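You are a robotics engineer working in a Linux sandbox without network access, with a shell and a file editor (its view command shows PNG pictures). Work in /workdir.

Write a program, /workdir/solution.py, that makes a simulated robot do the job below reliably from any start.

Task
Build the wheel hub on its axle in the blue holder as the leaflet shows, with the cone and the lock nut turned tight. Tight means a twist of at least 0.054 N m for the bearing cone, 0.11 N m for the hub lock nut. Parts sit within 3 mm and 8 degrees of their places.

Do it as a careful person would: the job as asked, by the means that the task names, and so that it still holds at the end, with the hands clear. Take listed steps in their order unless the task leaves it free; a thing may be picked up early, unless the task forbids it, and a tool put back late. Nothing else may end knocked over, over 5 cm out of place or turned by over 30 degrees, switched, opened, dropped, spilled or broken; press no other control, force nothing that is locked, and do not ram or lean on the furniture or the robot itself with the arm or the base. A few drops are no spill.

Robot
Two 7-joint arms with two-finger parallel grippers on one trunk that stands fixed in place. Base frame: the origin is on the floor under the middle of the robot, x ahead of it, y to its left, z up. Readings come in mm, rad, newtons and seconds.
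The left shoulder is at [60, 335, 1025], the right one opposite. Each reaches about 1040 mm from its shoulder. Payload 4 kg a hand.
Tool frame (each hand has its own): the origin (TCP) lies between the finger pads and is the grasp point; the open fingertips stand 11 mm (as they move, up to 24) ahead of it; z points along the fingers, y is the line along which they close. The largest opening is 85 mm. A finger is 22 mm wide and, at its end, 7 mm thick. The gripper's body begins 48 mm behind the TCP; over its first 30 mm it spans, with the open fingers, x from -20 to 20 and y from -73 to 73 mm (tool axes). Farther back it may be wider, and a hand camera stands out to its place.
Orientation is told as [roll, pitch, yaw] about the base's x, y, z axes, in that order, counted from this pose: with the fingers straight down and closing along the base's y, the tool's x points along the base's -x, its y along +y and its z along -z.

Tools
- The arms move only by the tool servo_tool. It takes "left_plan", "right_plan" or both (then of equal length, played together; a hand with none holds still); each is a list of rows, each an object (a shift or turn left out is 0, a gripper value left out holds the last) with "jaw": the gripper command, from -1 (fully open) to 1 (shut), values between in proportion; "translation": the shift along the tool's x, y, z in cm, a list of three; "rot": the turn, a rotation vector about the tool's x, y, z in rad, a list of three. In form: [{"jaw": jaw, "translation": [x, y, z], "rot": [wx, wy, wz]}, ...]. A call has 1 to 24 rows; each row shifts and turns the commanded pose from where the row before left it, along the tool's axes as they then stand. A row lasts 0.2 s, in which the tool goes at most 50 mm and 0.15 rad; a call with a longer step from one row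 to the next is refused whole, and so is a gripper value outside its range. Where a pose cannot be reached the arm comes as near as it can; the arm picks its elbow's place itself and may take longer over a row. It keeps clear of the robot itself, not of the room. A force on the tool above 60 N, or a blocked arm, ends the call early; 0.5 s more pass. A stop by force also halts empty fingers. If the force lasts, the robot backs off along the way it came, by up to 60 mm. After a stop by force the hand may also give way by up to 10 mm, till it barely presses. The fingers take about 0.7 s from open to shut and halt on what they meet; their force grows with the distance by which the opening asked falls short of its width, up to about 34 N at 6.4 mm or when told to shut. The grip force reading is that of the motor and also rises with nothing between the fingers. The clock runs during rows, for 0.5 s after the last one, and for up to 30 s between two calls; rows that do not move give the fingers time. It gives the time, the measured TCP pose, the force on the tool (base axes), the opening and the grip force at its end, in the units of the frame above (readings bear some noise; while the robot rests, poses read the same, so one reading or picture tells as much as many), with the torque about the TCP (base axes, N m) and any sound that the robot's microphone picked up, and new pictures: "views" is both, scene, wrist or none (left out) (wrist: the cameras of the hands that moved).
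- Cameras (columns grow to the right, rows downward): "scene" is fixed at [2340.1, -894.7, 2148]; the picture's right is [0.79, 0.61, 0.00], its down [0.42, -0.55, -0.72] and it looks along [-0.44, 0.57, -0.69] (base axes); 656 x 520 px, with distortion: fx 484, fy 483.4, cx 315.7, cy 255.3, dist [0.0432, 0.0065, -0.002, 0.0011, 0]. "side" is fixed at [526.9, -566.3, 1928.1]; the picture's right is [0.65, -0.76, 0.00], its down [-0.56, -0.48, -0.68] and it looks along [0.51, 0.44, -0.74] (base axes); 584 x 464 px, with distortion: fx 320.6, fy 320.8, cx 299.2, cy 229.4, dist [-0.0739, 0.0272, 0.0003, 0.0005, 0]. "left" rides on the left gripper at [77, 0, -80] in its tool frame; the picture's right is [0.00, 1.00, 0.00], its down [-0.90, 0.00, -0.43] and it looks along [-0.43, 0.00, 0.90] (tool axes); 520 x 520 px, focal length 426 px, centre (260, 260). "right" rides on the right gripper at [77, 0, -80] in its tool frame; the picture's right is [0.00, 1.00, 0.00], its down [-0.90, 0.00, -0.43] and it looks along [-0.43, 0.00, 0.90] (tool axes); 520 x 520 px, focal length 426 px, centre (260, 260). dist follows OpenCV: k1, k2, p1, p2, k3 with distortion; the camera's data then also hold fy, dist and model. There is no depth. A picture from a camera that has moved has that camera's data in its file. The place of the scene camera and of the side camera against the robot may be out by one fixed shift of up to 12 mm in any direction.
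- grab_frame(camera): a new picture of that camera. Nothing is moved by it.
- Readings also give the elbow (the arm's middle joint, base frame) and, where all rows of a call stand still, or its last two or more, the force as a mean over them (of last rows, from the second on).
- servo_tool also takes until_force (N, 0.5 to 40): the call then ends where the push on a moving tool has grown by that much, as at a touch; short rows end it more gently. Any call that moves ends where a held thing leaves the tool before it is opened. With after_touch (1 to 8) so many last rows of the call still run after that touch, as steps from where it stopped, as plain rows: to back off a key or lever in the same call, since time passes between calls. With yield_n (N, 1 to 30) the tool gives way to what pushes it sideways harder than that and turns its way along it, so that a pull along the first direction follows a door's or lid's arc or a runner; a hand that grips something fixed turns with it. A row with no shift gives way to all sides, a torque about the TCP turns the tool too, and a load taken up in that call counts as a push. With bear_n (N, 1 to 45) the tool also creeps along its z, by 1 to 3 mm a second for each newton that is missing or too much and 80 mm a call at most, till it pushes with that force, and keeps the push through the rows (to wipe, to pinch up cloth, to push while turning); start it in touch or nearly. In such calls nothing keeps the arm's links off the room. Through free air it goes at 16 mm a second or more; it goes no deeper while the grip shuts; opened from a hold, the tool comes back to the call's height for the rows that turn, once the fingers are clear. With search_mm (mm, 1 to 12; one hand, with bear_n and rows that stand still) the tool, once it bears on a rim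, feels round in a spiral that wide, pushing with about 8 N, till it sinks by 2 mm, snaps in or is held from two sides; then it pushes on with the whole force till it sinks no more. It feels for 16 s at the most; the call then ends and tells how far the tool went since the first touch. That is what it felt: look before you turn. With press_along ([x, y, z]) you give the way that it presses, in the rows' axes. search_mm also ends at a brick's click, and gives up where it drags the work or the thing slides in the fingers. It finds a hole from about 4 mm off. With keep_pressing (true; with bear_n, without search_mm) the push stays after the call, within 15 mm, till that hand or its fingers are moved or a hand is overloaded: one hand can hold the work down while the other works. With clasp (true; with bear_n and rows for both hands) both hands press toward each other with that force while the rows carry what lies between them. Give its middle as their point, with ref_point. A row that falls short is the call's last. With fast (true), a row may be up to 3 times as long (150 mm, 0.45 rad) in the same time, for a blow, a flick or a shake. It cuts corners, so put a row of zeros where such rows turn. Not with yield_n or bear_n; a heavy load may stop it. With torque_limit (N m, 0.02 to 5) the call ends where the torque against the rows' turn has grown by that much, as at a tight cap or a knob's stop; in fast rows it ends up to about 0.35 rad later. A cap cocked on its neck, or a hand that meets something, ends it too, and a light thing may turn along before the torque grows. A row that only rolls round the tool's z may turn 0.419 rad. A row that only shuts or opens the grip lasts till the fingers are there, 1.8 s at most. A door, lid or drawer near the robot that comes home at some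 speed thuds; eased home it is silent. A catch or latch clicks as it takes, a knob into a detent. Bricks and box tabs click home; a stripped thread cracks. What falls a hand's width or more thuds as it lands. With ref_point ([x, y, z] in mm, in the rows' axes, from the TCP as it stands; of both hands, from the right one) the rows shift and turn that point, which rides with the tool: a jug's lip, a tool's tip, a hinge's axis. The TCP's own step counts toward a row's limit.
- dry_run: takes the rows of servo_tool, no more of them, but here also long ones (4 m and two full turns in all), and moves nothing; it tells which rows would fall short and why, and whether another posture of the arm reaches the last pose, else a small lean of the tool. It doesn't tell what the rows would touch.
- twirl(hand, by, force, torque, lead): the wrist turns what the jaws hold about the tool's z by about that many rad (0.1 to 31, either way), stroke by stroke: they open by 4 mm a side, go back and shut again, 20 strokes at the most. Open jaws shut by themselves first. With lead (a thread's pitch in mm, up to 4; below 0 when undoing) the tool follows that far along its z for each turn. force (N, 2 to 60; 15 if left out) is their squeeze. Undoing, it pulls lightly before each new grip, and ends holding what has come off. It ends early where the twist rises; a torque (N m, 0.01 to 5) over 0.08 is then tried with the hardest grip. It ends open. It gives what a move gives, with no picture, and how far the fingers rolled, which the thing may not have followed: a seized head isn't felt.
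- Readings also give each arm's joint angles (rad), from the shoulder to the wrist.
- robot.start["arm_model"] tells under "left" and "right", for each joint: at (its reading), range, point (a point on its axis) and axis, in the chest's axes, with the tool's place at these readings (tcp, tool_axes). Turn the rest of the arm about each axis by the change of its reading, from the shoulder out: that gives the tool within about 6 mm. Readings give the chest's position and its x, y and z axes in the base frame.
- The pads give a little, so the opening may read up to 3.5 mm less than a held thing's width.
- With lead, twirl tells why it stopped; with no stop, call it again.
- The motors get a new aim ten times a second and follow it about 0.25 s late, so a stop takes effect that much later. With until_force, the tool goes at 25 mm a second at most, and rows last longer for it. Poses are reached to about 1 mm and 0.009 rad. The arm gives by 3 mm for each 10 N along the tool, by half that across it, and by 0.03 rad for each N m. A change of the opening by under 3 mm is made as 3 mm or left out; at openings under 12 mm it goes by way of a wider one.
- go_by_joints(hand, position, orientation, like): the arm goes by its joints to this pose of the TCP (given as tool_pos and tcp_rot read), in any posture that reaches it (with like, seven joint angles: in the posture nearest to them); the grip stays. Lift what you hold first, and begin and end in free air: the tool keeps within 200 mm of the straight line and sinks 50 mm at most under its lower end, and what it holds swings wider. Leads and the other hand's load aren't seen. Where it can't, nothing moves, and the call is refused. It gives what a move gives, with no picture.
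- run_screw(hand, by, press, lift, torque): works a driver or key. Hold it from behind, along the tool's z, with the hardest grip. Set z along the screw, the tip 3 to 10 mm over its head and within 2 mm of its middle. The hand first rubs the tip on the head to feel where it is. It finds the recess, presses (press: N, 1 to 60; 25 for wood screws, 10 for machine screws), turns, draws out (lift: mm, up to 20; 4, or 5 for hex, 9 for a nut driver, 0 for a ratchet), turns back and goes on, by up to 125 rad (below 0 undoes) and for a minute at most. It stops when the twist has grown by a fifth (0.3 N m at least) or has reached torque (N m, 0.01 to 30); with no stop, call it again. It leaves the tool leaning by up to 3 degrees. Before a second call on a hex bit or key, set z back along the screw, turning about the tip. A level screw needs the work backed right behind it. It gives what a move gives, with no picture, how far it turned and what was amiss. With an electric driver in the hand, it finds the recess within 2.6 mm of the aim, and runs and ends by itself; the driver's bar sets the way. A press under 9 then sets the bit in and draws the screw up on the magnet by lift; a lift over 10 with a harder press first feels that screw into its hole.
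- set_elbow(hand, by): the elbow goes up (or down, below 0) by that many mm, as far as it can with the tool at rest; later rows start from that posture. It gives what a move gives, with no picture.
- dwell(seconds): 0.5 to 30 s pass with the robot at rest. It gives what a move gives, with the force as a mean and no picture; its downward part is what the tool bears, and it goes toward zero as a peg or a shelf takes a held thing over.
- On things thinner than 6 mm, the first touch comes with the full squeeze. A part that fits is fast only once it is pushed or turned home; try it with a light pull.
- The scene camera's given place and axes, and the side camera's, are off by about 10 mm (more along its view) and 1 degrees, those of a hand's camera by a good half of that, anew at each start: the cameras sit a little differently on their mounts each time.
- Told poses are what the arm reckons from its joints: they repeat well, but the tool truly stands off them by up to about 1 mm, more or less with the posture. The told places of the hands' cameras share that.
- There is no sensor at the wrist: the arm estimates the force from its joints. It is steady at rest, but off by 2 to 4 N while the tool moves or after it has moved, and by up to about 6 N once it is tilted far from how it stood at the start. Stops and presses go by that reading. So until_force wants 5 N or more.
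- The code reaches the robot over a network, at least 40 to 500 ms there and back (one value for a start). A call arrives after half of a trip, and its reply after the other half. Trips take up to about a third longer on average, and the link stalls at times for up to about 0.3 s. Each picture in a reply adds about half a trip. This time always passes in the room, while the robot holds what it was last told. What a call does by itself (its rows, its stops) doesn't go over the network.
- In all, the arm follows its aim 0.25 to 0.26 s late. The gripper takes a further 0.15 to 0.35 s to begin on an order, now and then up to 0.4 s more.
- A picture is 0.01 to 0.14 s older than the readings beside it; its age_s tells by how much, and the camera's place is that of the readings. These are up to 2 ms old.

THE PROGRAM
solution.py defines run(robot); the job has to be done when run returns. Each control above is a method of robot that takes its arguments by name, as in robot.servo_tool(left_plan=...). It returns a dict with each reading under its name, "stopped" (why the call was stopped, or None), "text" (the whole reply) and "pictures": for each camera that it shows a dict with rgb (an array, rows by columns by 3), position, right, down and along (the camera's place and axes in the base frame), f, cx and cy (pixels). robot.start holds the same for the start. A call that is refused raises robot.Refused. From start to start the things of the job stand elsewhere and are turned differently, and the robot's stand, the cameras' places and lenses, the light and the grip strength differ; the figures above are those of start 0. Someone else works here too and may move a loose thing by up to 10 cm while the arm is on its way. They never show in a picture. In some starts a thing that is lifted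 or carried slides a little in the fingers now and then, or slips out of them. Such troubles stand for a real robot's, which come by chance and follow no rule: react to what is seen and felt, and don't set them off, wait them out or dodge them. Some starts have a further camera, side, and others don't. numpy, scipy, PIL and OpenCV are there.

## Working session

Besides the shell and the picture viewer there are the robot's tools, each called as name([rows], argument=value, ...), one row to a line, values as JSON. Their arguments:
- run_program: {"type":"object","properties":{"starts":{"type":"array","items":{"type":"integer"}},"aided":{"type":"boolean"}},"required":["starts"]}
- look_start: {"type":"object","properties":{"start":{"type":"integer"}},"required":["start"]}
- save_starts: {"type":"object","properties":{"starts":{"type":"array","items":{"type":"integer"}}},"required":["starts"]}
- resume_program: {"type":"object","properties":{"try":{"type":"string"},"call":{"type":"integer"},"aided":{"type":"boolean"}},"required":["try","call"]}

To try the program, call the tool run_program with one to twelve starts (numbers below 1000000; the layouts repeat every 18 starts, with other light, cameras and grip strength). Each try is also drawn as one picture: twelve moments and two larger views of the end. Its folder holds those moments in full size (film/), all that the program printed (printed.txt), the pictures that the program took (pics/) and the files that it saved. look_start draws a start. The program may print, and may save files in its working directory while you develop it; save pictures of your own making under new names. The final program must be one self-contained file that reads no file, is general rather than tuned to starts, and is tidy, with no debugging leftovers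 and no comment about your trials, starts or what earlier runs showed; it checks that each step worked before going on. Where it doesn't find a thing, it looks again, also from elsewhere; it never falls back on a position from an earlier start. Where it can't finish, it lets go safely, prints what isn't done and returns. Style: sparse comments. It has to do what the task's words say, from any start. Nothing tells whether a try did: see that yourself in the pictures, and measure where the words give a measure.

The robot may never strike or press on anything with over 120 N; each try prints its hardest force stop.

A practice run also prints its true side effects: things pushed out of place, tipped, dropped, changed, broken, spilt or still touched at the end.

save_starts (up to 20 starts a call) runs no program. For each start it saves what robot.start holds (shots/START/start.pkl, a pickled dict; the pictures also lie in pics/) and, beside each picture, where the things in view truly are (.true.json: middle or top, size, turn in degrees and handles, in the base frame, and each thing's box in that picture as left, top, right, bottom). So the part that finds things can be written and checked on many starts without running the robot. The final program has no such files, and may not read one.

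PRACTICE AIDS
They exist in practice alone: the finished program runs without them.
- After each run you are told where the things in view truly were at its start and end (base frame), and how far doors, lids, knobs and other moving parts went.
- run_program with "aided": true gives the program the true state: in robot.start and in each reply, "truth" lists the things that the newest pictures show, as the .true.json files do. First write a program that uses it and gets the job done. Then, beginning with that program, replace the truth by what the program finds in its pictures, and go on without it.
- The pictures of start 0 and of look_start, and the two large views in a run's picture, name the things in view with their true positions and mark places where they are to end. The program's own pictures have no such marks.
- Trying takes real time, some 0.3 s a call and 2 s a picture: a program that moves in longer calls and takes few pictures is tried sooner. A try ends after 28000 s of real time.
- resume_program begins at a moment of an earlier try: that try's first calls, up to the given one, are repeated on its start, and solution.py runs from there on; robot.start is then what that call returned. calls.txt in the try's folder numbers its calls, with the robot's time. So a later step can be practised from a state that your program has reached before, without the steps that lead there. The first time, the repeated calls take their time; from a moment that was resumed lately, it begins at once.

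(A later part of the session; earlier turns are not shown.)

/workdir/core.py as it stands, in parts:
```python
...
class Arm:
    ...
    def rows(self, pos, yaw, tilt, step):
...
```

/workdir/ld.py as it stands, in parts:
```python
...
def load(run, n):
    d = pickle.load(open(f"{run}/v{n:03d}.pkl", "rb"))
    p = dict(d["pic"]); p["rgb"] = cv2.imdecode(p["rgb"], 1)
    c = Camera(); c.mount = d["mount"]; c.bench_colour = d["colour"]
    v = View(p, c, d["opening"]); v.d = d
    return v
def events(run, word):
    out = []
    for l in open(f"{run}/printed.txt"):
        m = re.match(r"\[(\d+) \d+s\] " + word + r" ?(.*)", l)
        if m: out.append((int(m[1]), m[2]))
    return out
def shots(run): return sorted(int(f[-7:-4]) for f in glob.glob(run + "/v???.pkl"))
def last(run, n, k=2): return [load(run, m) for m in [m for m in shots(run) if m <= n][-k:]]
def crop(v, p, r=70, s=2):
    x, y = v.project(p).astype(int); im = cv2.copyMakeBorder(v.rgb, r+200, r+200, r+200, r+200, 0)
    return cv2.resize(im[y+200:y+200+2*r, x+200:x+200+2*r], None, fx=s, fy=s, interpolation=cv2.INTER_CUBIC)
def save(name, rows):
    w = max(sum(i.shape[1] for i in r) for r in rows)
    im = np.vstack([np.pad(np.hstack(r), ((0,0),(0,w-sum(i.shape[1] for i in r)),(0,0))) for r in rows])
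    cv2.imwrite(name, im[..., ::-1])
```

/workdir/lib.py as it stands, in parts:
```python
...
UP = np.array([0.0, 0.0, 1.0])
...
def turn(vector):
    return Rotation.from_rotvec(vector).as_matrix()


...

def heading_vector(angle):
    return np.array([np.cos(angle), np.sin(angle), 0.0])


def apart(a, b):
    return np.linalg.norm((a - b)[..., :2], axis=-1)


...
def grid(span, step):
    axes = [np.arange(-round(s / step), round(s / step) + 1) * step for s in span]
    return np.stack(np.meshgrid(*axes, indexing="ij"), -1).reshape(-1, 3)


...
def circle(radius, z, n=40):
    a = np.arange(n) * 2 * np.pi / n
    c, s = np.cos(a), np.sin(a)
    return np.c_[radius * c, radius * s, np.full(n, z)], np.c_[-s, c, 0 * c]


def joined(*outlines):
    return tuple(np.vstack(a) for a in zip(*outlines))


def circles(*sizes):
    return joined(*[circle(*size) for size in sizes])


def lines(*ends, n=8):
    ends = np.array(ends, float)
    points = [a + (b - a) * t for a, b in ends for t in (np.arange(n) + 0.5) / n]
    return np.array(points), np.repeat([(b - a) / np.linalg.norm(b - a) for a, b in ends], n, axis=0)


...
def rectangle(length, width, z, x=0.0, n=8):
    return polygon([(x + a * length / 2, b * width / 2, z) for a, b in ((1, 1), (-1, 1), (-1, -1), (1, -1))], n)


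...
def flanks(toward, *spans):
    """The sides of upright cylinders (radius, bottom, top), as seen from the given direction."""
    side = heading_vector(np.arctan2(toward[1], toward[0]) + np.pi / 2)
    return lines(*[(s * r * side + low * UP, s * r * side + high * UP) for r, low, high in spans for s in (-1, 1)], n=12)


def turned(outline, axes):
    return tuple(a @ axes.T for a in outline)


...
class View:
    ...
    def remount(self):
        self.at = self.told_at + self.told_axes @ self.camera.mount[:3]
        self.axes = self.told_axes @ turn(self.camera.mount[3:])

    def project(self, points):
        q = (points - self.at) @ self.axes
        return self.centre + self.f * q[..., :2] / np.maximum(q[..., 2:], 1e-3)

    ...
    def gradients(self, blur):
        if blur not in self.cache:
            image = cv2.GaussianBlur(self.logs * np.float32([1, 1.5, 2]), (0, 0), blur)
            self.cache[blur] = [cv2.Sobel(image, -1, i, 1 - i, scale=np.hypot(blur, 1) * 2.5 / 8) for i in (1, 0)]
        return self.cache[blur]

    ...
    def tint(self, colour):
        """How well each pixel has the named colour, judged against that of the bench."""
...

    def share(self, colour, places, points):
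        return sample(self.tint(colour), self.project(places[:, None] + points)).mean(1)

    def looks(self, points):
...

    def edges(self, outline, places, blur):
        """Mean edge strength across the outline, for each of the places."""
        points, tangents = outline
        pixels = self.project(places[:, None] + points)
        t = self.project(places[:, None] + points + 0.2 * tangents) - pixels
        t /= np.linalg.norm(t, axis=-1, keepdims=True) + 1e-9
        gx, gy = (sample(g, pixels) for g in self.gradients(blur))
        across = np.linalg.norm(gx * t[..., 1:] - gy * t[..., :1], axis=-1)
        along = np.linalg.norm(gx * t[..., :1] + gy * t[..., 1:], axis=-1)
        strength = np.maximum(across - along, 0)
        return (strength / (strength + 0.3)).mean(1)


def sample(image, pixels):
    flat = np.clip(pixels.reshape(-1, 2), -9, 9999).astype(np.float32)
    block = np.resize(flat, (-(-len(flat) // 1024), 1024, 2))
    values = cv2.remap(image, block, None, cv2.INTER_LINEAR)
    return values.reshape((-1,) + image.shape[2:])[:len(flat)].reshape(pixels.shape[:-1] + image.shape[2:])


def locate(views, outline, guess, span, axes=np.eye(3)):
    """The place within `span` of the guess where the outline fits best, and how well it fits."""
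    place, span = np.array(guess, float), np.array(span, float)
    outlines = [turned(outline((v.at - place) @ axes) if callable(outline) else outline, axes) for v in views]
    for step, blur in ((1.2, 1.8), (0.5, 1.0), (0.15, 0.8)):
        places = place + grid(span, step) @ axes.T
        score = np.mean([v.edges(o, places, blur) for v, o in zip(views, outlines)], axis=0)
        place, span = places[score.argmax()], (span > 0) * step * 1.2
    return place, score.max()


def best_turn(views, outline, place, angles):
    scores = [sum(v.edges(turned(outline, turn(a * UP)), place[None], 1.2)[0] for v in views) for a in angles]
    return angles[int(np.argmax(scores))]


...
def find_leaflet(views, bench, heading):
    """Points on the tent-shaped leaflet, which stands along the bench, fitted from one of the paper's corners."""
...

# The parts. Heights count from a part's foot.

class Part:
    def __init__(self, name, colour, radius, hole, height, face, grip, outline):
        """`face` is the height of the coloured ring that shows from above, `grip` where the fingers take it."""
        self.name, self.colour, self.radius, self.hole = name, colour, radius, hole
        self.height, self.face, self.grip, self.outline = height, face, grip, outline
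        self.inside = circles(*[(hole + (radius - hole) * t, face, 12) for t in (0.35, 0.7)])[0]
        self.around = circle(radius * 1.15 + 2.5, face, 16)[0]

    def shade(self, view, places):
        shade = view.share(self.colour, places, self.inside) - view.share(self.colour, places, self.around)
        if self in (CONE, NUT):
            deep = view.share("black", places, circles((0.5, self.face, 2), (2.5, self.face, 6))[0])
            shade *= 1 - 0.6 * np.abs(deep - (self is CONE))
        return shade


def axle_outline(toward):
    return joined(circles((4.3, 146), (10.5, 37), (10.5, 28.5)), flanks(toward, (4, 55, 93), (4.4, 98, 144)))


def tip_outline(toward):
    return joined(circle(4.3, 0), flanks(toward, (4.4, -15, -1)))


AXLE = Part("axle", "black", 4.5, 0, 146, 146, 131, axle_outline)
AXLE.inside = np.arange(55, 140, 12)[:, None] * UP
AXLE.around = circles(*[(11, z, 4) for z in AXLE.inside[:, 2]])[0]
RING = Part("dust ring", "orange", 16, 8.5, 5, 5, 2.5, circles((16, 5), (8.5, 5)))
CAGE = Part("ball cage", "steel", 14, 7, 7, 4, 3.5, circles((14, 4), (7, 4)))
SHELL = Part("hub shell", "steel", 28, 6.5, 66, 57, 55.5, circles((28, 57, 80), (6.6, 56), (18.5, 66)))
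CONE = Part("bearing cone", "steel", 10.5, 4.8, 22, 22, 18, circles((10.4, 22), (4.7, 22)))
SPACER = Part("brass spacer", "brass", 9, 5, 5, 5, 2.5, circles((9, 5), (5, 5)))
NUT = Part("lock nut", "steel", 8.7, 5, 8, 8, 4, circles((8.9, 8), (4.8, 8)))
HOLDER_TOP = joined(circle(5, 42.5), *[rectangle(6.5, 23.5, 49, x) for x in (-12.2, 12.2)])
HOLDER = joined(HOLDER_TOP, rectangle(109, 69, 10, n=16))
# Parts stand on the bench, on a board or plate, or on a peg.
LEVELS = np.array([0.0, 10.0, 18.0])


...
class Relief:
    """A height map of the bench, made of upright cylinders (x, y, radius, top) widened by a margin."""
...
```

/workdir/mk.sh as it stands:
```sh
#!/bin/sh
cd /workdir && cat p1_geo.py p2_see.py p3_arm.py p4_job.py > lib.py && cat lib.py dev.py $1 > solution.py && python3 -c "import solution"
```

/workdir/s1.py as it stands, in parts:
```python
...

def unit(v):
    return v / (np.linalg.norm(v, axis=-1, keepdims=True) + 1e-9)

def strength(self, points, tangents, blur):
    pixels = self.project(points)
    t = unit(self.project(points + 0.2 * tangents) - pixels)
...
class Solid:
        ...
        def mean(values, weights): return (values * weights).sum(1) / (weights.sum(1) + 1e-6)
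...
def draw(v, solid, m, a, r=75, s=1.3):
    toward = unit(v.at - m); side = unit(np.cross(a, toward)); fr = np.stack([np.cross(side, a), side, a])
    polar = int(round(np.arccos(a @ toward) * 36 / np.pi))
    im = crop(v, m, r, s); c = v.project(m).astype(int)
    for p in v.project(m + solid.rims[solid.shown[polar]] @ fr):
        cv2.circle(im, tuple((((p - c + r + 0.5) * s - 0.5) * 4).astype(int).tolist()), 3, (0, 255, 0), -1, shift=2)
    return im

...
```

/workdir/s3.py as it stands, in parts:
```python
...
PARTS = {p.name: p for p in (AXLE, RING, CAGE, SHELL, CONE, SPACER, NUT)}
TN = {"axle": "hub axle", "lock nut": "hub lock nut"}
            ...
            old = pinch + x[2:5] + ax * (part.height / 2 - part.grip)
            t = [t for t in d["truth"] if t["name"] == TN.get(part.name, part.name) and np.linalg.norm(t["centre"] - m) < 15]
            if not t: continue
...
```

```bash
cd /workdir && python3 - <<'E'
s=open("ld.py").read()
s=s.replace('word + r" ?(.*)"','word + r"\\b ?(.*)"')
s+='''
def truth_at(run, n):
    """Latest printed truth lines up to call n: list of dict."""
    out = []
    for l in open(f"{run}/printed.txt"):
        m = re.match(r"\\[(\\d+) \\d+s\\]    T ([a-z ]+) (\\[.*?\\]) (\\S+) (\\d+) ", l)
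        if m and int(m[1]) == n: out.append(dict(name=m[2], centre=np.array(eval(m[3])), tilt=int(m[5])))
    return out
'''
open("ld.py","w").write(s)
s=open("s3.py").read().replace('d["truth"]','truth_at(run, n)')
open("s3.py","w").write(s)
E
python3 s3.py
```

```text
100 96 ball cage 0 [ 1.11 -1.91 -2.95 11.61  0.8  -1.59 -0.89  0.32  1.46]
100 153 ball cage 0 [ 1.33 -1.41 -2.55  8.21  1.26 -0.98 -0.6   0.25  1.5 ]
100 224 bearing cone 27 [  0.87  -9.93  -2.74 -14.06   0.9   -4.84  -5.69 -13.35   1.11]
100 234 bearing cone 13 [ 0.39 -1.95  0.35 -1.97  0.38 -3.62 -1.17 -6.7   1.34]
100 335 lock nut 0 [ 1.42 -2.23  0.57 13.21  0.99 -1.09  1.87  0.35  1.56]
101 99 ball cage 0 [-0.76 -0.1  -4.7  18.53 -0.53  0.88 -0.6   0.19  1.54]
101 187 ball cage 1 [-0.45  0.32 -2.79  6.02 -0.49  0.72 -0.19 -0.63  1.54]
101 219 dust ring 0 [ 0.34  0.77 -0.19  6.19  0.31  1.11 -0.91  2.5   2.17]
101 340 lock nut 0 [-0.5  -0.57 -2.03 18.2  -0.17  0.95 -0.58  0.21  1.43]
102 94 ball cage 2 [-0.03 -2.41 -4.6   3.15 -0.09 -1.57 -0.53 -1.77  1.45]
102 155 ball cage 0 [-0.3  -2.04 -2.69 11.17 -0.18 -1.59 -0.05  0.39  1.56]
102 280 brass spacer 1 [ 0.29 -1.28 -3.3   0.19  0.39 -1.4  -4.2  -0.57  2.43]
102 310 lock nut 0 [-0.38 -2.55 -0.36 12.94 -0.42 -1.87 -0.54  0.11  1.38]
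105 69 dust ring 0 [-0.67 -1.28  0.13  5.03 -0.61 -1.27 -2.02  2.03  2.22]
105 100 ball cage 0 [ 0.06 -1.62 -2.31 10.7  -0.11 -1.96 -2.47  0.27  1.79]
105 159 ball cage 1 [-1.08 -1.02 -1.34 10.38 -0.94 -1.37 -1.76 -0.88  1.71]
105 304 brass spacer 0 [-0.84 -2.01 -3.15  1.01 -0.78 -2.06 -3.88  0.16  2.51]
105 333 lock nut 1 [-0.31 -2.52 -1.38 10.68 -0.43 -2.18 -2.43 -0.93  1.69]
107 97 ball cage 0 [ 0.79  0.25 -2.12  8.29  0.8   0.64 -0.37  0.03  1.52]
107 163 ball cage 0 [ 1.17  0.75 -2.03 12.3   1.19  0.98 -0.81  4.98  1.55]
107 192 dust ring 0 [ 1.51  0.15 -0.39  6.57  1.18  0.61  0.43  0.4   2.27]
107 301 lock nut 0 [ 1.08 -0.19  0.2  14.98  1.28  0.48  0.13  0.5   1.36]
108 70 dust ring 0 [-0.96 -0.61  1.12  5.82 -0.93 -0.65 -0.39  0.18  2.3 ]
108 100 ball cage 0 [-0.95 -0.69 -3.24  9.47 -0.95 -0.37 -1.17  0.32  1.56]
108 161 ball cage 0 [-1.01 -1.07 -2.48 10.72 -0.9  -0.82 -0.36  0.21  1.54]
108 296 lock nut 0 [-1.62 -0.99  0.92 13.33 -1.39 -0.53  0.18  0.22  1.48]
110 98 ball cage 0 [ 2.47 -0.66 -2.16 10.29  2.33 -0.54 -1.03  2.6   1.64]
110 163 ball cage 1 [ 2.5  -1.29 -3.02 11.11  2.39 -0.69 -0.15 -0.93  1.66]
110 322 lock nut 1 [ 2.41 -1.44 -0.91 14.82  2.15  0.28  2.25 -0.88  1.47]
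112 95 ball cage 0 [ 1.66 -0.19 -3.96  5.67  1.47 -0.36 -2.83  2.42  1.13]
112 158 ball cage 0 [ 1.99 -1.08 -2.81 11.51  1.9  -0.75 -1.25  0.03  1.65]
112 276 brass spacer 1 [ 1.31 -1.16 -4.14 -0.76  1.4  -1.   -4.9  -0.83  2.4 ]
112 304 lock nut 0 [ 1.22 -0.89 -2.82 12.38  1.66  0.34 -0.32  0.3   1.35]
114 98 ball cage 0 [-0.81 -0.79 -4.13  9.03 -0.72 -0.39 -2.23  0.35  1.57]
114 160 ball cage 0 [-0.48 -1.01 -3.54  4.68 -0.48 -0.76 -1.94  0.24  1.45]
t14 153 ball cage 0 [ 0.38  0.21 -2.45 11.41  0.39  0.47 -1.07  0.11  1.57]
t14 213 ball cage 0 [ 0.58  1.12 -1.67 14.44  0.7   1.2  -0.45  0.46  1.6 ]
t14 358 lock nut 0 [ 0.06 -0.14 -0.72 18.19  0.23  1.15  1.18  0.14  1.54]
axle 10 
  [ 0.16 -0.66 -1.14  0.55  0.17 -1.09 -2.26  0.74  1.36] 
  [1.31 0.98 1.01 0.31 1.3  1.34 2.08 0.71 0.11] 1.089224921960778
dust ring 19 
  [ 0.37 -0.37 -0.2   3.56  0.33 -0.11 -0.72  1.07  2.25] 
  [1.09 0.92 0.9  1.83 1.06 0.94 0.71 1.4  0.07] 2.107441924093309
ball cage 20 
  [ 0.41 -0.73 -2.88  9.93  0.39 -0.44 -1.04  0.45  1.55] 
  [1.14 0.93 0.9  3.36 1.07 0.94 0.79 1.41 0.13] 1.1308879256921822
hub shell 10 
  [ 0.33 -0.28  0.93  0.81  0.27 -0.8   0.49  1.13  0.95] 
  [1.07 1.13 1.03 0.96 1.16 1.05 0.51 1.27 0.06] 0.8617963338073981
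bearing cone 15 
  [ 0.63 -0.87  0.7  -1.39  0.57 -0.48  1.67 -1.93  1.47] 
  [0.92 2.68 1.22 3.51 0.92 2.17 2.76 3.87 0.17] 1.1075509236324754
brass spacer 9 
  [ 0.47 -0.69 -2.22  1.22  0.51 -0.7  -2.89 -0.14  2.44] 
  [1.08 0.96 1.06 1.23 1.11 0.93 1.39 0.52 0.03] 2.400398461592405
lock nut 9 
  [ 0.38 -1.28 -0.73 14.3   0.43 -0.28  0.19  0.    1.47] 
  [1.17 0.9  1.15 2.4  1.09 1.14 1.34 0.5  0.1 ] 1.3456501538629349
```

```bash
cd /workdir && cat > s4.py <<'E'
from s3 import *
def seen_from(solid):
    def outline(toward):
        polar = int(round(np.arccos(unit(toward)[2]) * 36 / np.pi)); k = solid.shown[polar]
        return turned((solid.rims[k] + solid.height / 2 * UP, solid.tangents[k]), turn(np.arctan2(toward[1], toward[0]) * UP))
    return outline
def hold2(v, part, foot, part_axes, outline, wide=0.6):
    middle = foot + part_axes[:, 2] * part.grip; fits = []
    for pitch in np.arange(-wide, wide + 0.001, 0.04):
        axes = turn([0, pitch, 0]) @ part_axes
        guess = v.tcp + v.tool_axes @ (middle - axes[:, 2] * part.grip)
        place, fit = locate([v], outline, guess, [6, 1.2, 6], v.tool_axes @ axes)
        shift = np.linalg.norm(place - guess)
        fits.append((fit - 0.25 * min(abs(pitch), 0.25) - 0.006 * shift, place, v.tool_axes @ axes[:, 2], fit))
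    _, place, a, fit = max(fits, key=lambda f: f[0])
    return place + a * part.height / 2, a, fit
if __name__ == "__main__":
    res = {}; rows = []
    for run in sorted(glob.glob("runs/024_*")):
        if not glob.glob(run + "/printed.txt"): continue
        for n, txt in events(run, "hold"):
            v = last(run, n, 1)[0]; d = v.d; part = PARTS[d["held"]]
            t = [t for t in truth_at(run, n) if t["name"] == TN.get(part.name, part.name) and t["centre"][2] > 880 and np.linalg.norm(t["centre"] - v.tcp) < 90]
            if not t: continue
            t = min(t, key=lambda t: np.linalg.norm(t["centre"] - v.tcp)); R = turn(np.arctan2(*v.tool_axes[1::-1, 1]) * UP); r = []
            tl = lambda a: np.degrees(np.arccos(a[2]))
            for o in (seen_from(SOLIDS[part.name][0]), part.outline):
                m, a, s = hold2(v, part, d["foot"], d["part_axes"], o)
                r += [*((m - t["centre"]) @ R), tl(a) - t["tilt"], s]
                if part is CONE and run.endswith("100") and o is not part.outline: rows.append(draw(v, SOLIDS[part.name][0], m, a, 90, 1.7))
            r = np.array(r); res.setdefault(part.name, []).append(r)
            if abs(r[3]) > 6 or abs(r[8]) > 6: print(run[-3:], n, part.name, t["tilt"], r)
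    for k, r in res.items(): print(k, len(r), "\n ", np.mean(r, 0), "\n ", np.std(r, 0), np.min(r, 0)[[4, 9]])
    save("v/o.png", [rows])
E
python3 s4.py
```

```text
100 96 ball cage 0 [ 0.95 -1.47 -0.82  9.48  0.46  0.8  -1.59 -0.89  0.32  0.49]
100 234 bearing cone 13 [ 0.2  -0.56  2.79 -2.12  0.58  0.37 -3.62 -1.18 -6.7   0.67]
102 155 ball cage 0 [-0.18 -1.62 -0.81  7.19  0.51 -0.19 -1.58 -0.05  0.39  0.56]
105 100 ball cage 0 [-0.11 -1.69 -1.72  7.13  0.59 -0.11 -1.95 -2.47  0.27  0.6 ]
107 97 ball cage 0 [ 0.95  0.31 -1.46  6.9   0.49  0.8   0.64 -0.37  0.03  0.53]
108 100 ball cage 0 [-0.94 -0.68 -2.77  7.17  0.49 -0.95 -0.37 -1.17  0.32  0.52]
112 158 ball cage 0 [ 1.9  -0.84 -1.82  6.86  0.49  1.9  -0.76 -1.25  0.03  0.51]
114 160 ball cage 0 [-0.48 -0.64 -2.07  7.09  0.51 -0.48 -0.77 -1.94  0.24  0.52]
axle 10 
  [ 0.13 -0.97 -2.5   0.26  0.45  0.17 -1.25 -2.23  0.67  0.47] 
  [1.36 0.98 1.6  0.1  0.02 1.31 1.78 2.2  0.76 0.04] [0.41 0.41]
dust ring 19 
  [ 0.32 -0.3  -0.4   1.78  0.65  0.33 -0.11 -0.72  1.07  0.74] 
  [1.08 0.9  0.78 2.1  0.02 1.06 0.94 0.7  1.4  0.01] [0.6 0.7]
ball cage 20 
  [ 0.4  -0.56 -1.6   3.41  0.49  0.39 -0.44 -1.04  0.45  0.54] 
  [1.11 0.87 0.77 3.49 0.04 1.07 0.94 0.79 1.41 0.05] [0.37 0.4 ]
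hub shell 10 
  [ 0.22 -0.3   0.51  0.16  0.3   0.27 -0.8   0.49  1.13  0.46] 
  [1.13 1.07 0.8  0.33 0.02 1.16 1.05 0.51 1.27 0.05] [0.27 0.37]
bearing cone 14 
  [ 0.49 -0.16  1.79 -0.58  0.52  0.5  -0.36  2.33 -1.12  0.6 ] 
  [0.89 1.04 1.55 1.39 0.04 0.93 1.74 2.01 2.46 0.07] [0.45 0.42]
brass spacer 9 
  [ 0.51 -0.99 -3.47  0.34  0.73  0.51 -0.71 -2.89 -0.14  0.77] 
  [1.12 1.   1.69 1.24 0.02 1.11 0.93 1.39 0.52 0.03] [0.7  0.73]
lock nut 9 
  [ 0.42 -1.09 -2.74  0.93  0.4   0.43 -0.28  0.19  0.    0.49] 
  [1.11 1.03 1.68 1.4  0.03 1.09 1.14 1.34 0.5  0.03] [0.36 0.45]
```

View /workdir/v/o.png

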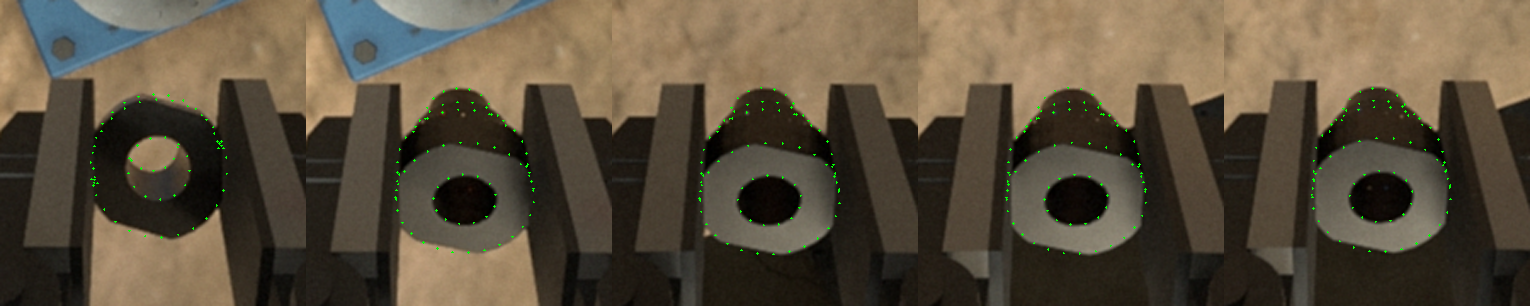

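```bash
cd /workdir && ls data/ data/S | head -40; ls shots | head -30; ls runs/021_start12 | head -20; sed -n 1,12p runs/024_start100/printed.txt; grep -c . runs/0*_start*/printed.txt | tail -50 | tr '\n' ' '
```

```text
data/:
0
1
10
11
12
13
14
15
16
17
2
3
4
5
6
7
8
9
0
1
10
11
12
13
14
15
16
17
2
3
4
5
6
7
8
9
calls.txt
film
film.png
h0.pkl
h0.png
h1.pkl
h1.png
pics
printed.txt
s0.pkl
s0.png
s1.pkl
s1.png
s2.pkl
s2.png
s3.pkl
s3.png
s4.pkl
s4.png
s5.pkl
[17 25s] holder [664.22  79.43 751.06] 0.534 90.022 [-5.67  2.33  7.6  -0.   -0.01 -0.  ] 3005
[17 25s] leaflet [679.56 551.07   9.   888.5 ]
[17 25s] cand axle [643.52 253.93 756.16] 0.464 0.142 2
[17 25s] cand dust ring [ 691.1  -119.62  768.56] 0.716 0.716 2
[17 25s] cand dust ring [675.18 -72.13 768.61] 0.696 0.696 2
[17 25s] cand ball cage [ 738.67 -104.22  767.41] 0.545 0.538 2
[17 25s] cand ball cage [722.67 -56.57 768.76] 0.574 0.56 2
[17 25s] cand hub shell [564.42   6.58 751.61] 0.577 0.451 2
[17 25s] cand ball cage [ 738.67 -104.22  767.41] 0.545 0.538 2
[17 25s] cand ball cage [722.67 -56.57 768.76] 0.574 0.56 2
[17 25s] cand dust ring [ 691.1  -119.62  768.56] 0.716 0.716 2
[17 25s] cand dust ring [675.18 -72.13 768.61] 0.696 0.696 2
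runs/019_start2/printed.txt:8 runs/019_start3/printed.txt:8 runs/019_start4/printed.txt:8 runs/019_start5/printed.txt:8 runs/019_start6/printed.txt:8 runs/019_start7/printed.txt:8 runs/019_start8/printed.txt:8 runs/020_start0/printed.txt:7 runs/020_start1/printed.txt:7 runs/020_start2/printed.txt:7 runs/020_start3/printed.txt:7 runs/020_start4/printed.txt:7 runs/020_start5/printed.txt:7 runs/020_start6/printed.txt:7 runs/020_start7/printed.txt:7 runs/020_start8/printed.txt:7 runs/021_start10/printed.txt:7 runs/021_start11/printed.txt:7 runs/021_start12/printed.txt:7 runs/021_start13/printed.txt:7 runs/021_start14/printed.txt:7 runs/021_start15/printed.txt:7 runs/021_start16/printed.txt:7 runs/021_start17/printed.txt:7 runs/021_start9/printed.txt:7 runs/022_start3/printed.txt:179 runs/023_start1/printed.txt:167 runs/023_start12/printed.txt:171 runs/023_start16/printed.txt:163 runs/023_start5/printed.txt:93 runs/024_start100/printed.txt:199 runs/024_start101/printed.txt:195 runs/024_start102/printed.txt:180 runs/024_start103/printed.txt:24 runs/024_start105/printed.txt:196 runs/024_start107/printed.txt:184 runs/024_start108/printed.txt:176 runs/024_start110/printed.txt:180 runs/024_start112/printed.txt:178 runs/024_start114/printed.txt:167 runs/024_start14/printed.txt:221 runs/024_start5/printed.txt:1 runs/025_start200/printed.txt:89 runs/025_start201/printed.txt:83 runs/025_start203/printed.txt:99 runs/025_start205/printed.txt:121 runs/025_start206/printed.txt:91 runs/025_start210/printed.txt:80 runs/025_start211/printed.txt:182 runs/025_start213/printed.txt:136 ls: cannot access 'data/S': No such file or directory
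```

```bash
cd /workdir && python3 - <<'E'
s=open("p1_geo.py").read()
s=s.replace('''def heading_vector(angle):''','''def unit(v):
    return v / (np.linalg.norm(v, axis=-1, keepdims=True) + 1e-9)


def heading_vector(angle):''')
open("p1_geo.py","w").write(s)
s=open("p2_see.py").read()
a=s.index("    def edges(self, outline"); b=s.index("def sample(")
s=s[:a]+'''    def edges(self, points, tangents, blur):
        """Edge strength at the points, across the tangents, from 0 to 1."""
        pixels = self.project(points)
        t = unit(self.project(points + 0.2 * tangents) - pixels)
        gx, gy = (sample(g, pixels) for g in self.gradients(blur))
        across = np.linalg.norm(gx * t[..., 1:] - gy * t[..., :1], axis=-1)
        along = np.linalg.norm(gx * t[..., :1] + gy * t[..., 1:], axis=-1)
        strength = np.maximum(across - along, 0)
        return strength / (strength + 0.3)

    def fit(self, outline, places, blur):
        return self.edges(places[:, None] + outline[0], outline[1], blur).mean(1)


'''+s[b:]
s=s.replace("v.edges(o, places","v.fit(o, places").replace("v.edges(turned(","v.fit(turned(")
a=s.index("# The parts.")
s=s[:a]+'''# The parts. Heights count from a part's foot.

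class Part:
    """A turned part, made of cylinders (radius, bottom, top). `grip` is the height at which it is taken."""

    def __init__(self, name, colour, width, grip, hole, cylinders, face=None):
        self.name, self.colour, self.width, self.grip, self.hole = name, colour, width, grip, hole
        self.radius, _, self.height = np.max(cylinders, axis=0)
        self.cylinders = np.array(cylinders) - [0, self.height / 2, self.height / 2]
        self.reversible = np.allclose(self.cylinders[:, 0], self.cylinders[::-1, 0])
        self.outline = circles(*face) if face else self.rims_from
        self.rims, self.tangents = self.skin(0, 2.5)
        self.inside, self.around = self.skin(-1.2, 6)[0], self.skin(2.5, 5)[0]
        rays = [np.array([np.sin(a), 0, np.cos(a)]) for a in np.linspace(0, np.pi, 37)]
        steps = np.arange(0.5, 60, 0.5)[:, None]
        self.shown = np.array([self.misses(self.rims, steps * ray, -0.3) for ray in rays])
        self.beside = np.array([self.misses(self.around, np.r_[steps, -steps] * ray, 1.5) for ray in rays])

    def skin(self, grown, spacing):
        """The rims and flanks about the part's middle, for an eye on the side of +x."""
        rims = [(r + grown, z) for r, low, high in self.cylinders for z in (low - grown, high + grown)]
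        rims += [(self.hole - grown, s * (self.cylinders[-1, 2] + min(grown, 0))) for s in (-1, 1) if self.hole]
        sides = [lines(((0, s * (r + grown), low), (0, s * (r + grown), high)), n=int((high - low) / spacing) + 1)
                 for r, low, high in self.cylinders for s in (-1, 1)]
        return joined(*sides, *[circle(r, z, int(min(r, 14) * 6 / spacing) + 2) for r, z in rims])

    def misses(self, points, steps, grown):
        x, y, z = np.moveaxis(points[:, None] + steps, -1, 0)
        r = np.hypot(x, y)
        hits = [(r < radius + grown) & (z > low - grown) & (z < high + grown) for radius, low, high in self.cylinders]
        return ~(np.any(hits, 0) & (r >= self.hole - grown)).any(1)

    def rims_from(self, toward):
        shown = self.shown[round(np.arccos(unit(toward)[2]) * 36 / np.pi)]
        outline = self.rims[shown] + self.height / 2 * UP, self.tangents[shown]
        return turned(outline, turn(np.arctan2(toward[1], toward[0]) * UP))

    def below(self, axes):
        """How far the part reaches under its middle."""
        (r, low, high), up = self.cylinders.T, axes[..., 2:]
        return (r * np.sqrt(np.maximum(1 - up ** 2, 0)) - np.minimum(low * up, high * up)).max(-1)

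    def likeness(self, view, middles, axes, blur):
        """How well the colour and, given a blur, the edges in the picture fit each pose."""
        toward = unit(view.at - middles)
        side = unit(np.cross(axes, toward))
        frames = np.stack([np.cross(side, axes), side, axes], 1)
        polar = np.round(np.arccos((axes * toward).sum(1)) * 36 / np.pi).astype(int)
        inside, around = (view.shade(self.colour, middles[:, None] + p @ frames) for p in (self.inside, self.around))
        score = inside.mean(1) - AROUND * np.average(around, 1, self.beside[polar])
        if blur:
            edges = view.edges(middles[:, None] + self.rims @ frames, self.tangents @ frames, blur)
            score += 2 * np.average(edges, 1, self.shown[polar])
        return score

AROUND = 1.0
AXLE = Part("axle", "steel", 9, 131, 0, [(4.3, 0, 17), (9.2, 17, 28.5), (10.5, 28.5, 37), (8.25, 37, 42.5),
                                         (6.2, 42.5, 50.5), (4.3, 50.5, 146)])
RING = Part("dust ring", "orange", 32, 2.5, 8.5, [(16, 0, 5)], [(16, 5), (8.5, 5)])
CAGE = Part("ball cage", "steel", 28, 3.5, 7, [(14, 2.5, 4.5)], [(14, 4), (7, 4)])
SHELL = Part("hub shell", "steel", 56, 55.5, 6.5, [(19, 0, 9), (28, 9, 12), (13.5, 12, 54), (28, 54, 57), (19, 57, 66)],
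             [(28, 57, 80), (6.6, 56), (18.5, 66)])
CONE = Part("bearing cone", "steel", 21, 18, 4.8, [(5.9, 0, 8), (8.25, 8, 13.5), (10.5, 13.5, 22)])
SPACER = Part("brass spacer", "brass", 18, 2.5, 4.9, [(8.8, 0, 5)], [(8.8, 5), (4.9, 5)])
NUT = Part("lock nut", "steel", 17.4, 4, 4.8, [(9.1, 0, 8)], [(8.9, 8), (4.8, 8)])
HOLDER_TOP = joined(circle(5, 42.5), *[rectangle(6.5, 23.5, 49, x) for x in (-12.2, 12.2)])
HOLDER = joined(HOLDER_TOP, rectangle(109, 69, 10, n=16))
# Parts stand on the bench, on a board or plate, or on a peg.
LEVELS = np.array([0.0, 10.0, 18.0])


def tip_outline(toward):
    return joined(circle(4.3, 0), flanks(toward, (4.4, -15, -1)))


def find(views, part, spots, bench):
    """The (score, middle, axis) of the likeliest such part over the spots, however it lies."""
    rng, size = np.random.default_rng(0), max(part.radius, part.height / 2)

    def mean(score, middles):
        seen = [v.shade("clear", middles) for v in views]
        return sum(w * score(v) for w, v in zip(seen, views) if w.any()) / (sum(seen) + 0.1)

    def judge(middles, axes, blur):
        sunk = np.maximum(bench - 2 + part.below(axes) - middles[:, 2], 0)
        return mean(lambda v: part.likeness(v, middles, axes, blur), middles) - 0.1 * sunk

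    spots = np.vstack([spots + z * UP for z in (5, 20, 35)])
    disc, halo = circles((part.width * 0.4, 0, 8), (part.width * 0.25, 0, 4))[0], circle(part.width * 0.75 + 6, 0, 12)[0]
    odds = mean(lambda v: v.share(part.colour, spots, disc) - 1.3 * v.share(part.colour, spots, halo), spots)
    odds = np.maximum(odds, 0.01) ** 3
    axes = unit(rng.normal(size=(60000, 3)))
    axes[::8] = UP
    middles = spots[rng.choice(len(spots), len(axes), p=odds / odds.sum())] + rng.uniform(-1, 1, axes.shape) * [2, 2, 6]
    middles += axes * rng.uniform(-1, 1, (len(axes), 1)) * max(0, part.height / 2 - part.radius)
    resting = np.flatnonzero(np.abs(middles[:, 2] - part.below(axes) - bench - 9) < 13)[:6000]
    middles, axes = middles[resting], axes[resting]
    scores = judge(middles, axes, 0)
    for step, keep in zip(np.geomspace(3, 0.2, 16), np.geomspace(80, 3, 16).astype(int)):
        best = np.argsort(-scores)[:keep]
        noise = rng.normal(size=(2, keep, 30, 3)) * step * (np.arange(30) > 0)[:, None]
        middles, axes = middles[best, None] + noise[0], unit(axes[best, None] + noise[1] / size)
        scores = judge(middles.reshape(-1, 3), axes.reshape(-1, 3), 1.8 if step > 0.6 else 1.0).reshape(keep, 30)
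        best = np.arange(keep), scores.argmax(1)
        scores, middles, axes = scores[best], middles[best], axes[best]
    return max(zip(scores, middles, axes), key=lambda found: found[0])
'''
s=s.replace('''    def share(self, colour, places, points):
        return sample(self.tint(colour), self.project(places[:, None] + points)).mean(1)
''','''    def shade(self, colour, points):
        return sample(self.tint(colour), self.project(points))

    def share(self, colour, places, points):
        return self.shade(colour, places[:, None] + points).mean(1)
''')
s=s.replace('''        self.radius, _, self.height = np.max(cylinders, axis=0)
''','''        self.radius, self.height = max(c[0] for c in cylinders), cylinders[0][1] + cylinders[-1][2]
''')
open("p2_see.py","w").write(s)
E
cat p1_geo.py p2_see.py p3_arm.py > lib.py
cat > s5.py <<'E'
from ld import *
import json, sys, time
PARTS = {p.name: p for p in (AXLE, RING, CAGE, SHELL, CONE, SPACER, NUT)}
TN = {"hub axle": "axle", "hub lock nut": "lock nut"}
def start_truth(run):
    k = int(run.split("start")[1]) % 18; out = {}
    for f in glob.glob(f"shots/{k}/pics/*.true.json"):
        t = json.load(open(f)); t = t["things"] if isinstance(t, dict) else t
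        for x in t: out[(x["name"], *x["centre"])] = x
    return list(out.values())
def above(run):
    n = events(run, "holder")[0][0]; vs = last(run, n, 4); nxt = load(run, [m for m in shots(run) if m > n][0])
    for v in vs: v.camera = nxt.camera; v.remount()
    holder = np.array(re.findall(r"-?\d+\.?\d*", events(run, "holder")[0][1])[:4], float)
    return vs, nxt.d["bench"], holder[:3]
def stock(vs, bench, holder, truth, tag):
    spots = grid([420, 420, 0], 4) + holder
    near = np.max([v.share("bench", spots, circle(45, 0, 16)[0]) * v.shade("clear", spots) for v in vs], 0)
    spots = spots[(near > 0.3) & (apart(spots, holder) > 22)]
    line = tag + f" {len(spots)}"
    for part in (RING, RING, SPACER, SHELL, CAGE, CAGE, AXLE, NUT, CONE):
        t0 = time.time(); s, m, a = find(vs, part, spots, bench)
        t = min([x for x in truth if TN.get(x["name"], x["name"]) == part.name] or [dict(centre=[0, 0, 0], tilt=0)], key=lambda x: np.linalg.norm(x["centre"] - m))
        e = np.linalg.norm(t["centre"] - m); tl = np.degrees(np.arccos(a[2])); dt = abs(tl - t["tilt"])
        if part.reversible: dt = min(dt, abs(180 - tl - t["tilt"]))
        line += f" | {part.name.split()[-1]} {s:.2f} {e:.0f} {dt:.0f}" + ("!!" if e > 8 else "")
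        pts = m + part.around[:, 2:] * a
        spots = spots[apart(spots[:, None], pts[::5]).min(1) > part.radius + 2]
    print(line, flush=True)
RUNS = [r for r in sorted(glob.glob("runs/02[2-5]_*")) if events(r, "holder")]
if __name__ == "__main__":
    lib.AROUND = float(sys.argv[1])
    for run in RUNS[int(sys.argv[2])::int(sys.argv[3])]:
        vs, bench, holder = above(run); t0 = time.time()
        stock(vs, bench, holder, start_truth(run), run[-3:])
        if "025_start20" in run:
            vs = last(run, events(run, "OVER")[0][0], 4)
            stock(vs, bench, holder, vs[1].d["truth"] + vs[2].d["truth"] + vs[0].d["truth"], "OVR")
    print(time.time() - t0)
E
export OMP_NUM_THREADS=1 OPENBLAS_NUM_THREADS=1; (timeout 550 python3 s5.py 1.3 0 4 > v/a.txt 2>&1 &  timeout 550 python3 s5.py 1.3 1 4 > v/b.txt 2>&1; wait); cat v/a.txt v/b.txt
```

```text
rt3 22733 | ring 2.26 2 6 | ring 2.23 2 6 | spacer 2.26 2 20 | shell 1.80 2 2 | cage 1.78 3 3 | cage 1.69 2 7 | axle 1.35 8 0 | nut 2.10 232 24!! | cone 1.63 227 165!!
rt5 23636 | ring 2.28 1 10 | ring 2.21 1 6 | spacer 2.15 1 31 | shell 1.31 2 0 | cage 2.04 1 5 | cage 2.04 1 8 | axle 1.45 133 8!! | nut 2.19 3 16 | cone 1.46 138 3!!
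103 25289 | ring 2.29 1 10 | ring 2.18 1 6 | spacer 2.17 0 29 | shell 1.72 2 1 | cage 1.91 1 6 | cage 1.90 1 9 | axle 1.04 227 7!! | nut 2.03 248 23!! | cone 1.64 249 166!!
110 23698 | ring 2.30 3 10 | ring 2.21 3 11 | spacer 2.18 4 32 | shell 1.52 3 1 | cage 1.93 3 6 | cage 1.84 3 13 | axle 1.34 7 1 | nut 2.01 385 6!! | cone 1.61 389 165!!
Traceback (most recent call last):
  File "/workdir/s5.py", line 34, in <module>
    vs, bench, holder = above(run); t0 = time.time()
                        ~~~~~^^^^^
  File "/workdir/s5.py", line 12, in above
    n = events(run, "holder")[0][0]; vs = last(run, n, 4); nxt = load(run, [m for m in shots(run) if m > n][0])
                                                                           ~~~~~~~~~~~~~~~~~~~~~~~~~~~~~~~~^^^
IndexError: list index out of range
rt1 25290 | ring 2.34 2 10 | ring 2.31 2 4 | spacer 2.15 2 26 | shell 1.67 1 1 | cage 1.81 2 10 | cage 1.77 1 14 | axle 1.11 2 0 | nut 1.86 378 13!! | cone 1.53 379 163!!
100 23098 | ring 2.32 2 11 | ring 2.28 3 8 | spacer 2.14 2 30 | shell 1.45 2 1 | cage 1.91 2 13 | cage 2.11 196 86!! | axle 1.27 2 1 | nut 2.01 166 15!! | cone 1.59 166 163!!
105 25990 | ring 2.23 1 19 | ring 2.19 3 12 | spacer 2.14 2 15 | shell 1.85 2 1 | cage 1.85 1 5 | cage 1.71 2 5 | axle 1.35 2 1 | nut 2.00 211 17!! | cone 1.63 211 164!!
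112 25136 | ring 2.33 2 5 | ring 2.33 2 10 | spacer 2.15 2 19 | shell 1.08 2 1 | cage 2.11 2 5 | cage 2.10 1 2 | axle 1.20 206 5!! | nut 2.16 3 16 | cone 1.83 3 13
200 23441 | ring 2.26 1 17 | ring 2.18 3 12 | spacer 2.21 1 22 | shell 1.54 1 1 | cage 1.92 1 11 | cage 1.87 1 10 | axle 1.28 11 1!! | nut 2.13 1 15 | cone 1.95 1 2
OVR 23606 | ring 2.22 1 2 | ring 2.14 1 8 | spacer 1.11 933 58!! | shell 1.13 1 2 | cage 1.82 1 9 | cage 1.59 2 1 | axle 1.04 910 5!! | nut 1.40 327 83!! | cone 0.90 296 20!!
206 23926 | ring 2.24 1 7 | ring 2.07 2 5 | spacer 2.19 1 31 | shell 1.77 1 1 | cage 1.92 1 9 | cage 1.92 1 10 | axle 1.29 428 28!! | nut 2.14 2 13 | cone 0.83 428 123!!
OVR 23929 | ring 2.29 1 4 | ring 2.07 8 6 | spacer 2.20 2 8 | shell 1.24 1 1 | cage 1.91 1 1 | cage 1.82 2 2 | axle 1.27 464 67!! | nut 1.93 520 0!! | cone 0.85 404 123!!
28.368053436279297
```

```bash
cd /workdir && wc -l p*.py lib.py && cat > s6.py <<'E'
from s5 import *
lib.AROUND = 1.3
rows = []
for run in ("runs/022_start3", "runs/024_start100", "runs/024_start110", "runs/023_start1"):
    vs, bench, holder = above(run)
    spots = grid([420, 420, 0], 4) + holder
    near = np.max([v.share("bench", spots, circle(45, 0, 16)[0]) * v.shade("clear", spots) for v in vs], 0)
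    spots = spots[(near > 0.3) & (apart(spots, holder) > 22)]
    row = []
    for part in (NUT, CONE):
        s, m, a = find(vs, part, spots, bench); print(run, part.name, s, m, a, holder)
        ok = [v for v in vs if v.shade("clear", m[None])[0] > 0.5]
        row += [crop(v, m, 50, 2) for v in (ok * 2)[:2]]
    rows.append(row)
save("v/o.png", [rows[0] + rows[1], rows[2] + rows[3]])
E
python3 s6.py
```

```text
  105 p1_geo.py
  295 p2_see.py
  112 p3_arm.py
  478 p4_job.py
  512 lib.py
 1502 total
runs/022_start3 lock nut 2.102496385574341 [559.24  28.69 770.59] [-0.4   0.15 -0.9 ] [664.61  81.61 750.27]
runs/022_start3 bearing cone 2.024750232696533 [557.07  28.51 763.46] [ 0.31 -0.    0.95] [664.61  81.61 750.27]
runs/024_start100 lock nut 2.01689076423645 [602.57 -84.1  770.27] [0.25 0.1  0.96] [664.22  79.43 751.06]
runs/024_start100 bearing cone 1.91578209400177 [602.17 -83.38 764.5 ] [ 0.13 -0.02  0.99] [664.22  79.43 751.06]
runs/024_start110 lock nut 2.0133776664733887 [679.84 251.93 771.75] [0.06 0.11 0.99] [663.59 127.61 750.33]
runs/024_start110 bearing cone 1.9504692554473877 [680.15 252.99 763.37] [-0.  -0.1  1. ] [663.59 127.61 750.33]
runs/023_start1 lock nut 1.8601765632629395 [369.79 566.69 769.34] [ 0.21 -0.05  0.98] [450.06 491.92 750.45]
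runs/023_start1 bearing cone 1.8818191289901733 [369.92 566.17 762.33] [0.06 0.04 1.  ] [450.06 491.92 750.45]
```

View /workdir/v/o.png

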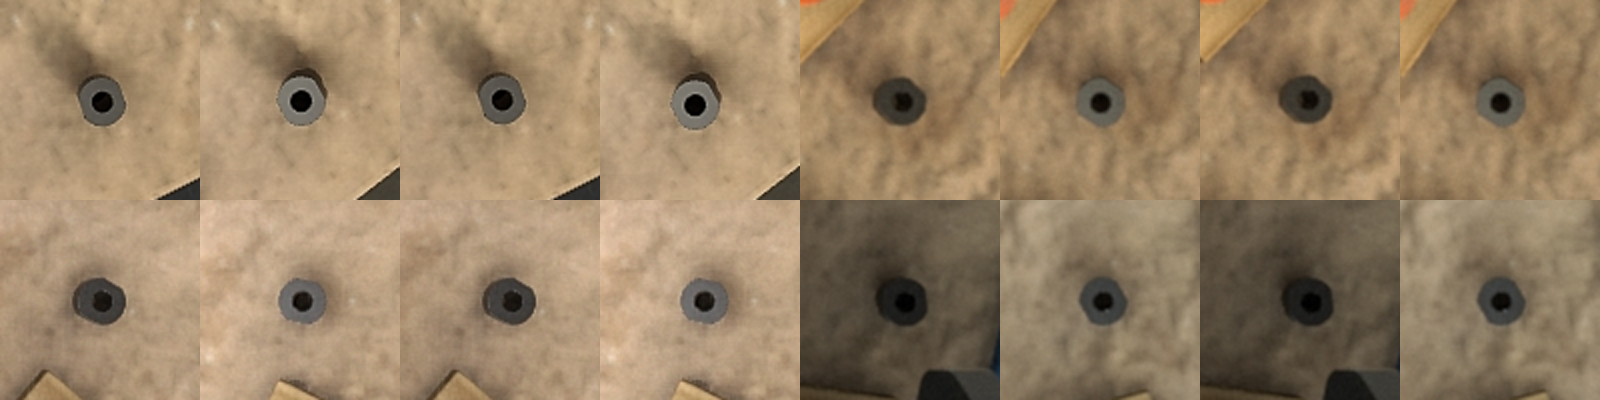

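```bash
cd /workdir && cat > s6.py <<'E'
from s5 import *
lib.AROUND = float(sys.argv[1])
rows = []
def test(vs, bench, holder, heading, truth, tag, parts):
    leaf = find_leaflet(vs, bench, heading)
    spots = grid([420, 420, 0], 4) + holder
    near = np.max([v.share("bench", spots, circle(45, 0, 16)[0]) * v.shade("clear", spots) for v in vs], 0)
    spots = spots[(near > 0.3) & (apart(spots, holder) > 22)]
    if len(leaf): spots = spots[Relief([(*p[:2], 9, p[2] + 12) for p in leaf], bench, 0).heights[tuple(np.round((spots[:, 1::-1] - [-800, -300]) / 2).astype(int).clip(0, 899).T)] < bench + 1]
    line = tag
    truth = list({(x["name"], *x["centre"]): x for x in truth}.values())
    things = [(PARTS[TN.get(x["name"], x["name"])], x) for x in truth if TN.get(x["name"], x["name"]) in PARTS and x["centre"][2] > 740]
    for part, t in things:
        if part not in parts: continue
        sp = spots
        for p, x in things:
            if x is not t:
                c = np.array(x["centre"]); sp = sp[apart(sp, c) > (p.radius + 3 if x["tilt"] < 60 or p.height < 30 else p.height / 2 if apart(c, np.array(t["centre"])) > p.height / 2 else 10)]
        s, m, a = find(vs, part, sp, bench)
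        e = np.linalg.norm(t["centre"] - m); tl = np.degrees(np.arccos(a[2])); dt = abs(tl - t["tilt"])
        if part.reversible: dt = min(dt, abs(180 - tl - t["tilt"]))
        line += f" | {part.name.split()[-1]} {s:.2f} {e:.0f} {dt:.0f}" + ("!!" if e > 14 else "")
        if e > 14:
            for p in (m, np.array(t["centre"])):
                ok = [v for v in vs if v.shade("clear", p[None])[0] > 0.5] or vs
                rows.append(cv2.putText(crop(ok[0], p, 100, 1), tag + part.name, (2, 15), 0, 0.5, (0, 255, 0)))
    print(line, flush=True)
for run in RUNS[int(sys.argv[2])::2]:
    if len(shots(run)) < 12: continue
    vs, bench, holder = above(run); heading = np.radians(float(events(run, "holder")[0][1].split("]")[1].split()[1]))
    test(vs, bench, holder, heading, start_truth(run), run[-3:], (AXLE, CONE, NUT))
    if "025_start20" in run:
        vs = last(run, events(run, "OVER")[0][0], 4)
        test(vs, bench, holder, heading, sum((v.d["truth"] for v in vs), []), "OVR" + run[-3:], PARTS.values())
if rows: save(f"v/o{sys.argv[2]}.png", [rows[i:i + 8] for i in range(0, len(rows), 8)])
E
export OMP_NUM_THREADS=1 OPENBLAS_NUM_THREADS=1; (timeout 550 python3 s6.py 1.3 0 > v/a.txt 2>&1 &  timeout 550 python3 s6.py 1.3 1 > v/b.txt 2>&1; wait); cat v/a.txt v/b.txt; python3 -c "
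import cv2,numpy as np
a=[cv2.imread(f'v/o{i}.png') for i in (0,1)]; w=max(x.shape[1] for x in a)
cv2.imwrite('v/o.png',np.vstack([np.pad(x,((0,0),(0,w-x.shape[1]),(0,0))) for x in a]))"
```

```text
rt3 | axle 1.38 7 1 | cone 2.03 4 18 | nut 2.07 3 19
t12 | axle 1.41 3 0 | cone 1.98 2 4 | nut 2.14 2 15
rt5 | axle 1.25 1 1 | cone 2.00 2 9 | nut 2.19 3 18
101 | axle 1.34 2 0 | cone 1.87 2 15 | nut 2.08 3 8
103 | axle 1.07 1 0 | cone 1.89 3 15 | nut 2.10 1 15
107 | axle 1.30 2 0 | cone 1.91 2 5 | nut 2.15 3 15
110 | axle 1.34 3 0 | cone 1.95 3 6 | nut 2.03 4 13
114 | axle 1.28 1 0 | cone 1.66 4 17 | nut 2.15 1 18
201 | axle 1.23 2 1 | cone 1.91 3 18 | nut 2.11 2 18
OVR201 | ring 2.07 7 2 | cage 1.80 1 1 | cage 2.05 1 11 | ring 2.24 2 1 | spacer 1.92 1 11 | cone 1.55 2 4 | nut 2.05 2 11
205 | axle 1.23 323 10!! | cone 1.86 2 14
OVR205 | ring 2.25 1 6 | shell 0.86 369 59!! | ring 2.05 2 2 | cone 1.57 2 1 | cage 2.23 124 40!! | cage 2.00 1 3 | spacer 2.21 2 12 | nut 1.32 1 3
210 | axle 1.36 3 0 | cone 1.94 2 11 | nut 2.04 3 16
213 | axle 1.09 2 0 | cone 1.76 4 16 | nut 1.91 2 17
rt1 | axle 1.11 2 0 | cone 1.88 2 2 | nut 1.89 3 21
t16 | axle 1.15 1 1 | cone 1.79 2 13 | nut 2.18 3 15
100 | axle 1.27 1 1 | cone 1.92 4 7 | nut 2.00 3 18
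102 | axle 1.39 1 0 | cone 1.94 1 3 | nut 2.16 3 13
105 | axle 1.37 1 0 | cone 1.89 2 16 | nut 2.04 2 21
108 | axle 1.33 17 1!! | cone 1.85 2 8 | nut 2.15 4 13
112 | axle 1.06 3 0 | cone 1.82 3 14 | nut 2.16 2 16
t14 | axle 1.34 3 0 | cone 2.00 2 5 | nut 2.15 2 9
200 | axle 1.30 11 1 | cone 1.94 2 2 | nut 2.12 2 17
OVR200 | ring 2.14 1 8 | cage 1.58 2 0 | shell 1.13 1 2 | cage 1.68 3 4 | ring 2.23 1 1 | cone 1.07 4 82 | nut 1.15 416 63!!
203 | axle 1.17 3 1 | cone 2.03 1 3 | nut 2.20 2 15
OVR203 | axle 1.16 4 1 | ring 2.22 1 0 | shell 1.23 5 9 | cage 1.41 2 36 | ring 2.24 2 9 | spacer 2.15 2 3 | cone 1.24 4 95 | nut 1.70 3 1 | cage 2.11 1 5
206 | axle 1.11 5 1 | cone 1.89 2 17 | nut 2.15 1 14
OVR206 | axle 0.92 244 50!! | ring 2.06 8 6 | cage 1.82 2 2 | shell 1.23 0 2 | cage 1.91 0 2 | ring 2.29 1 6 | spacer 2.20 1 10 | cone 1.89 2 13 | nut 1.00 405 30!!
211 | axle 1.10 249 158!! | cone 1.94 4 14 | nut 2.18 3 16
```

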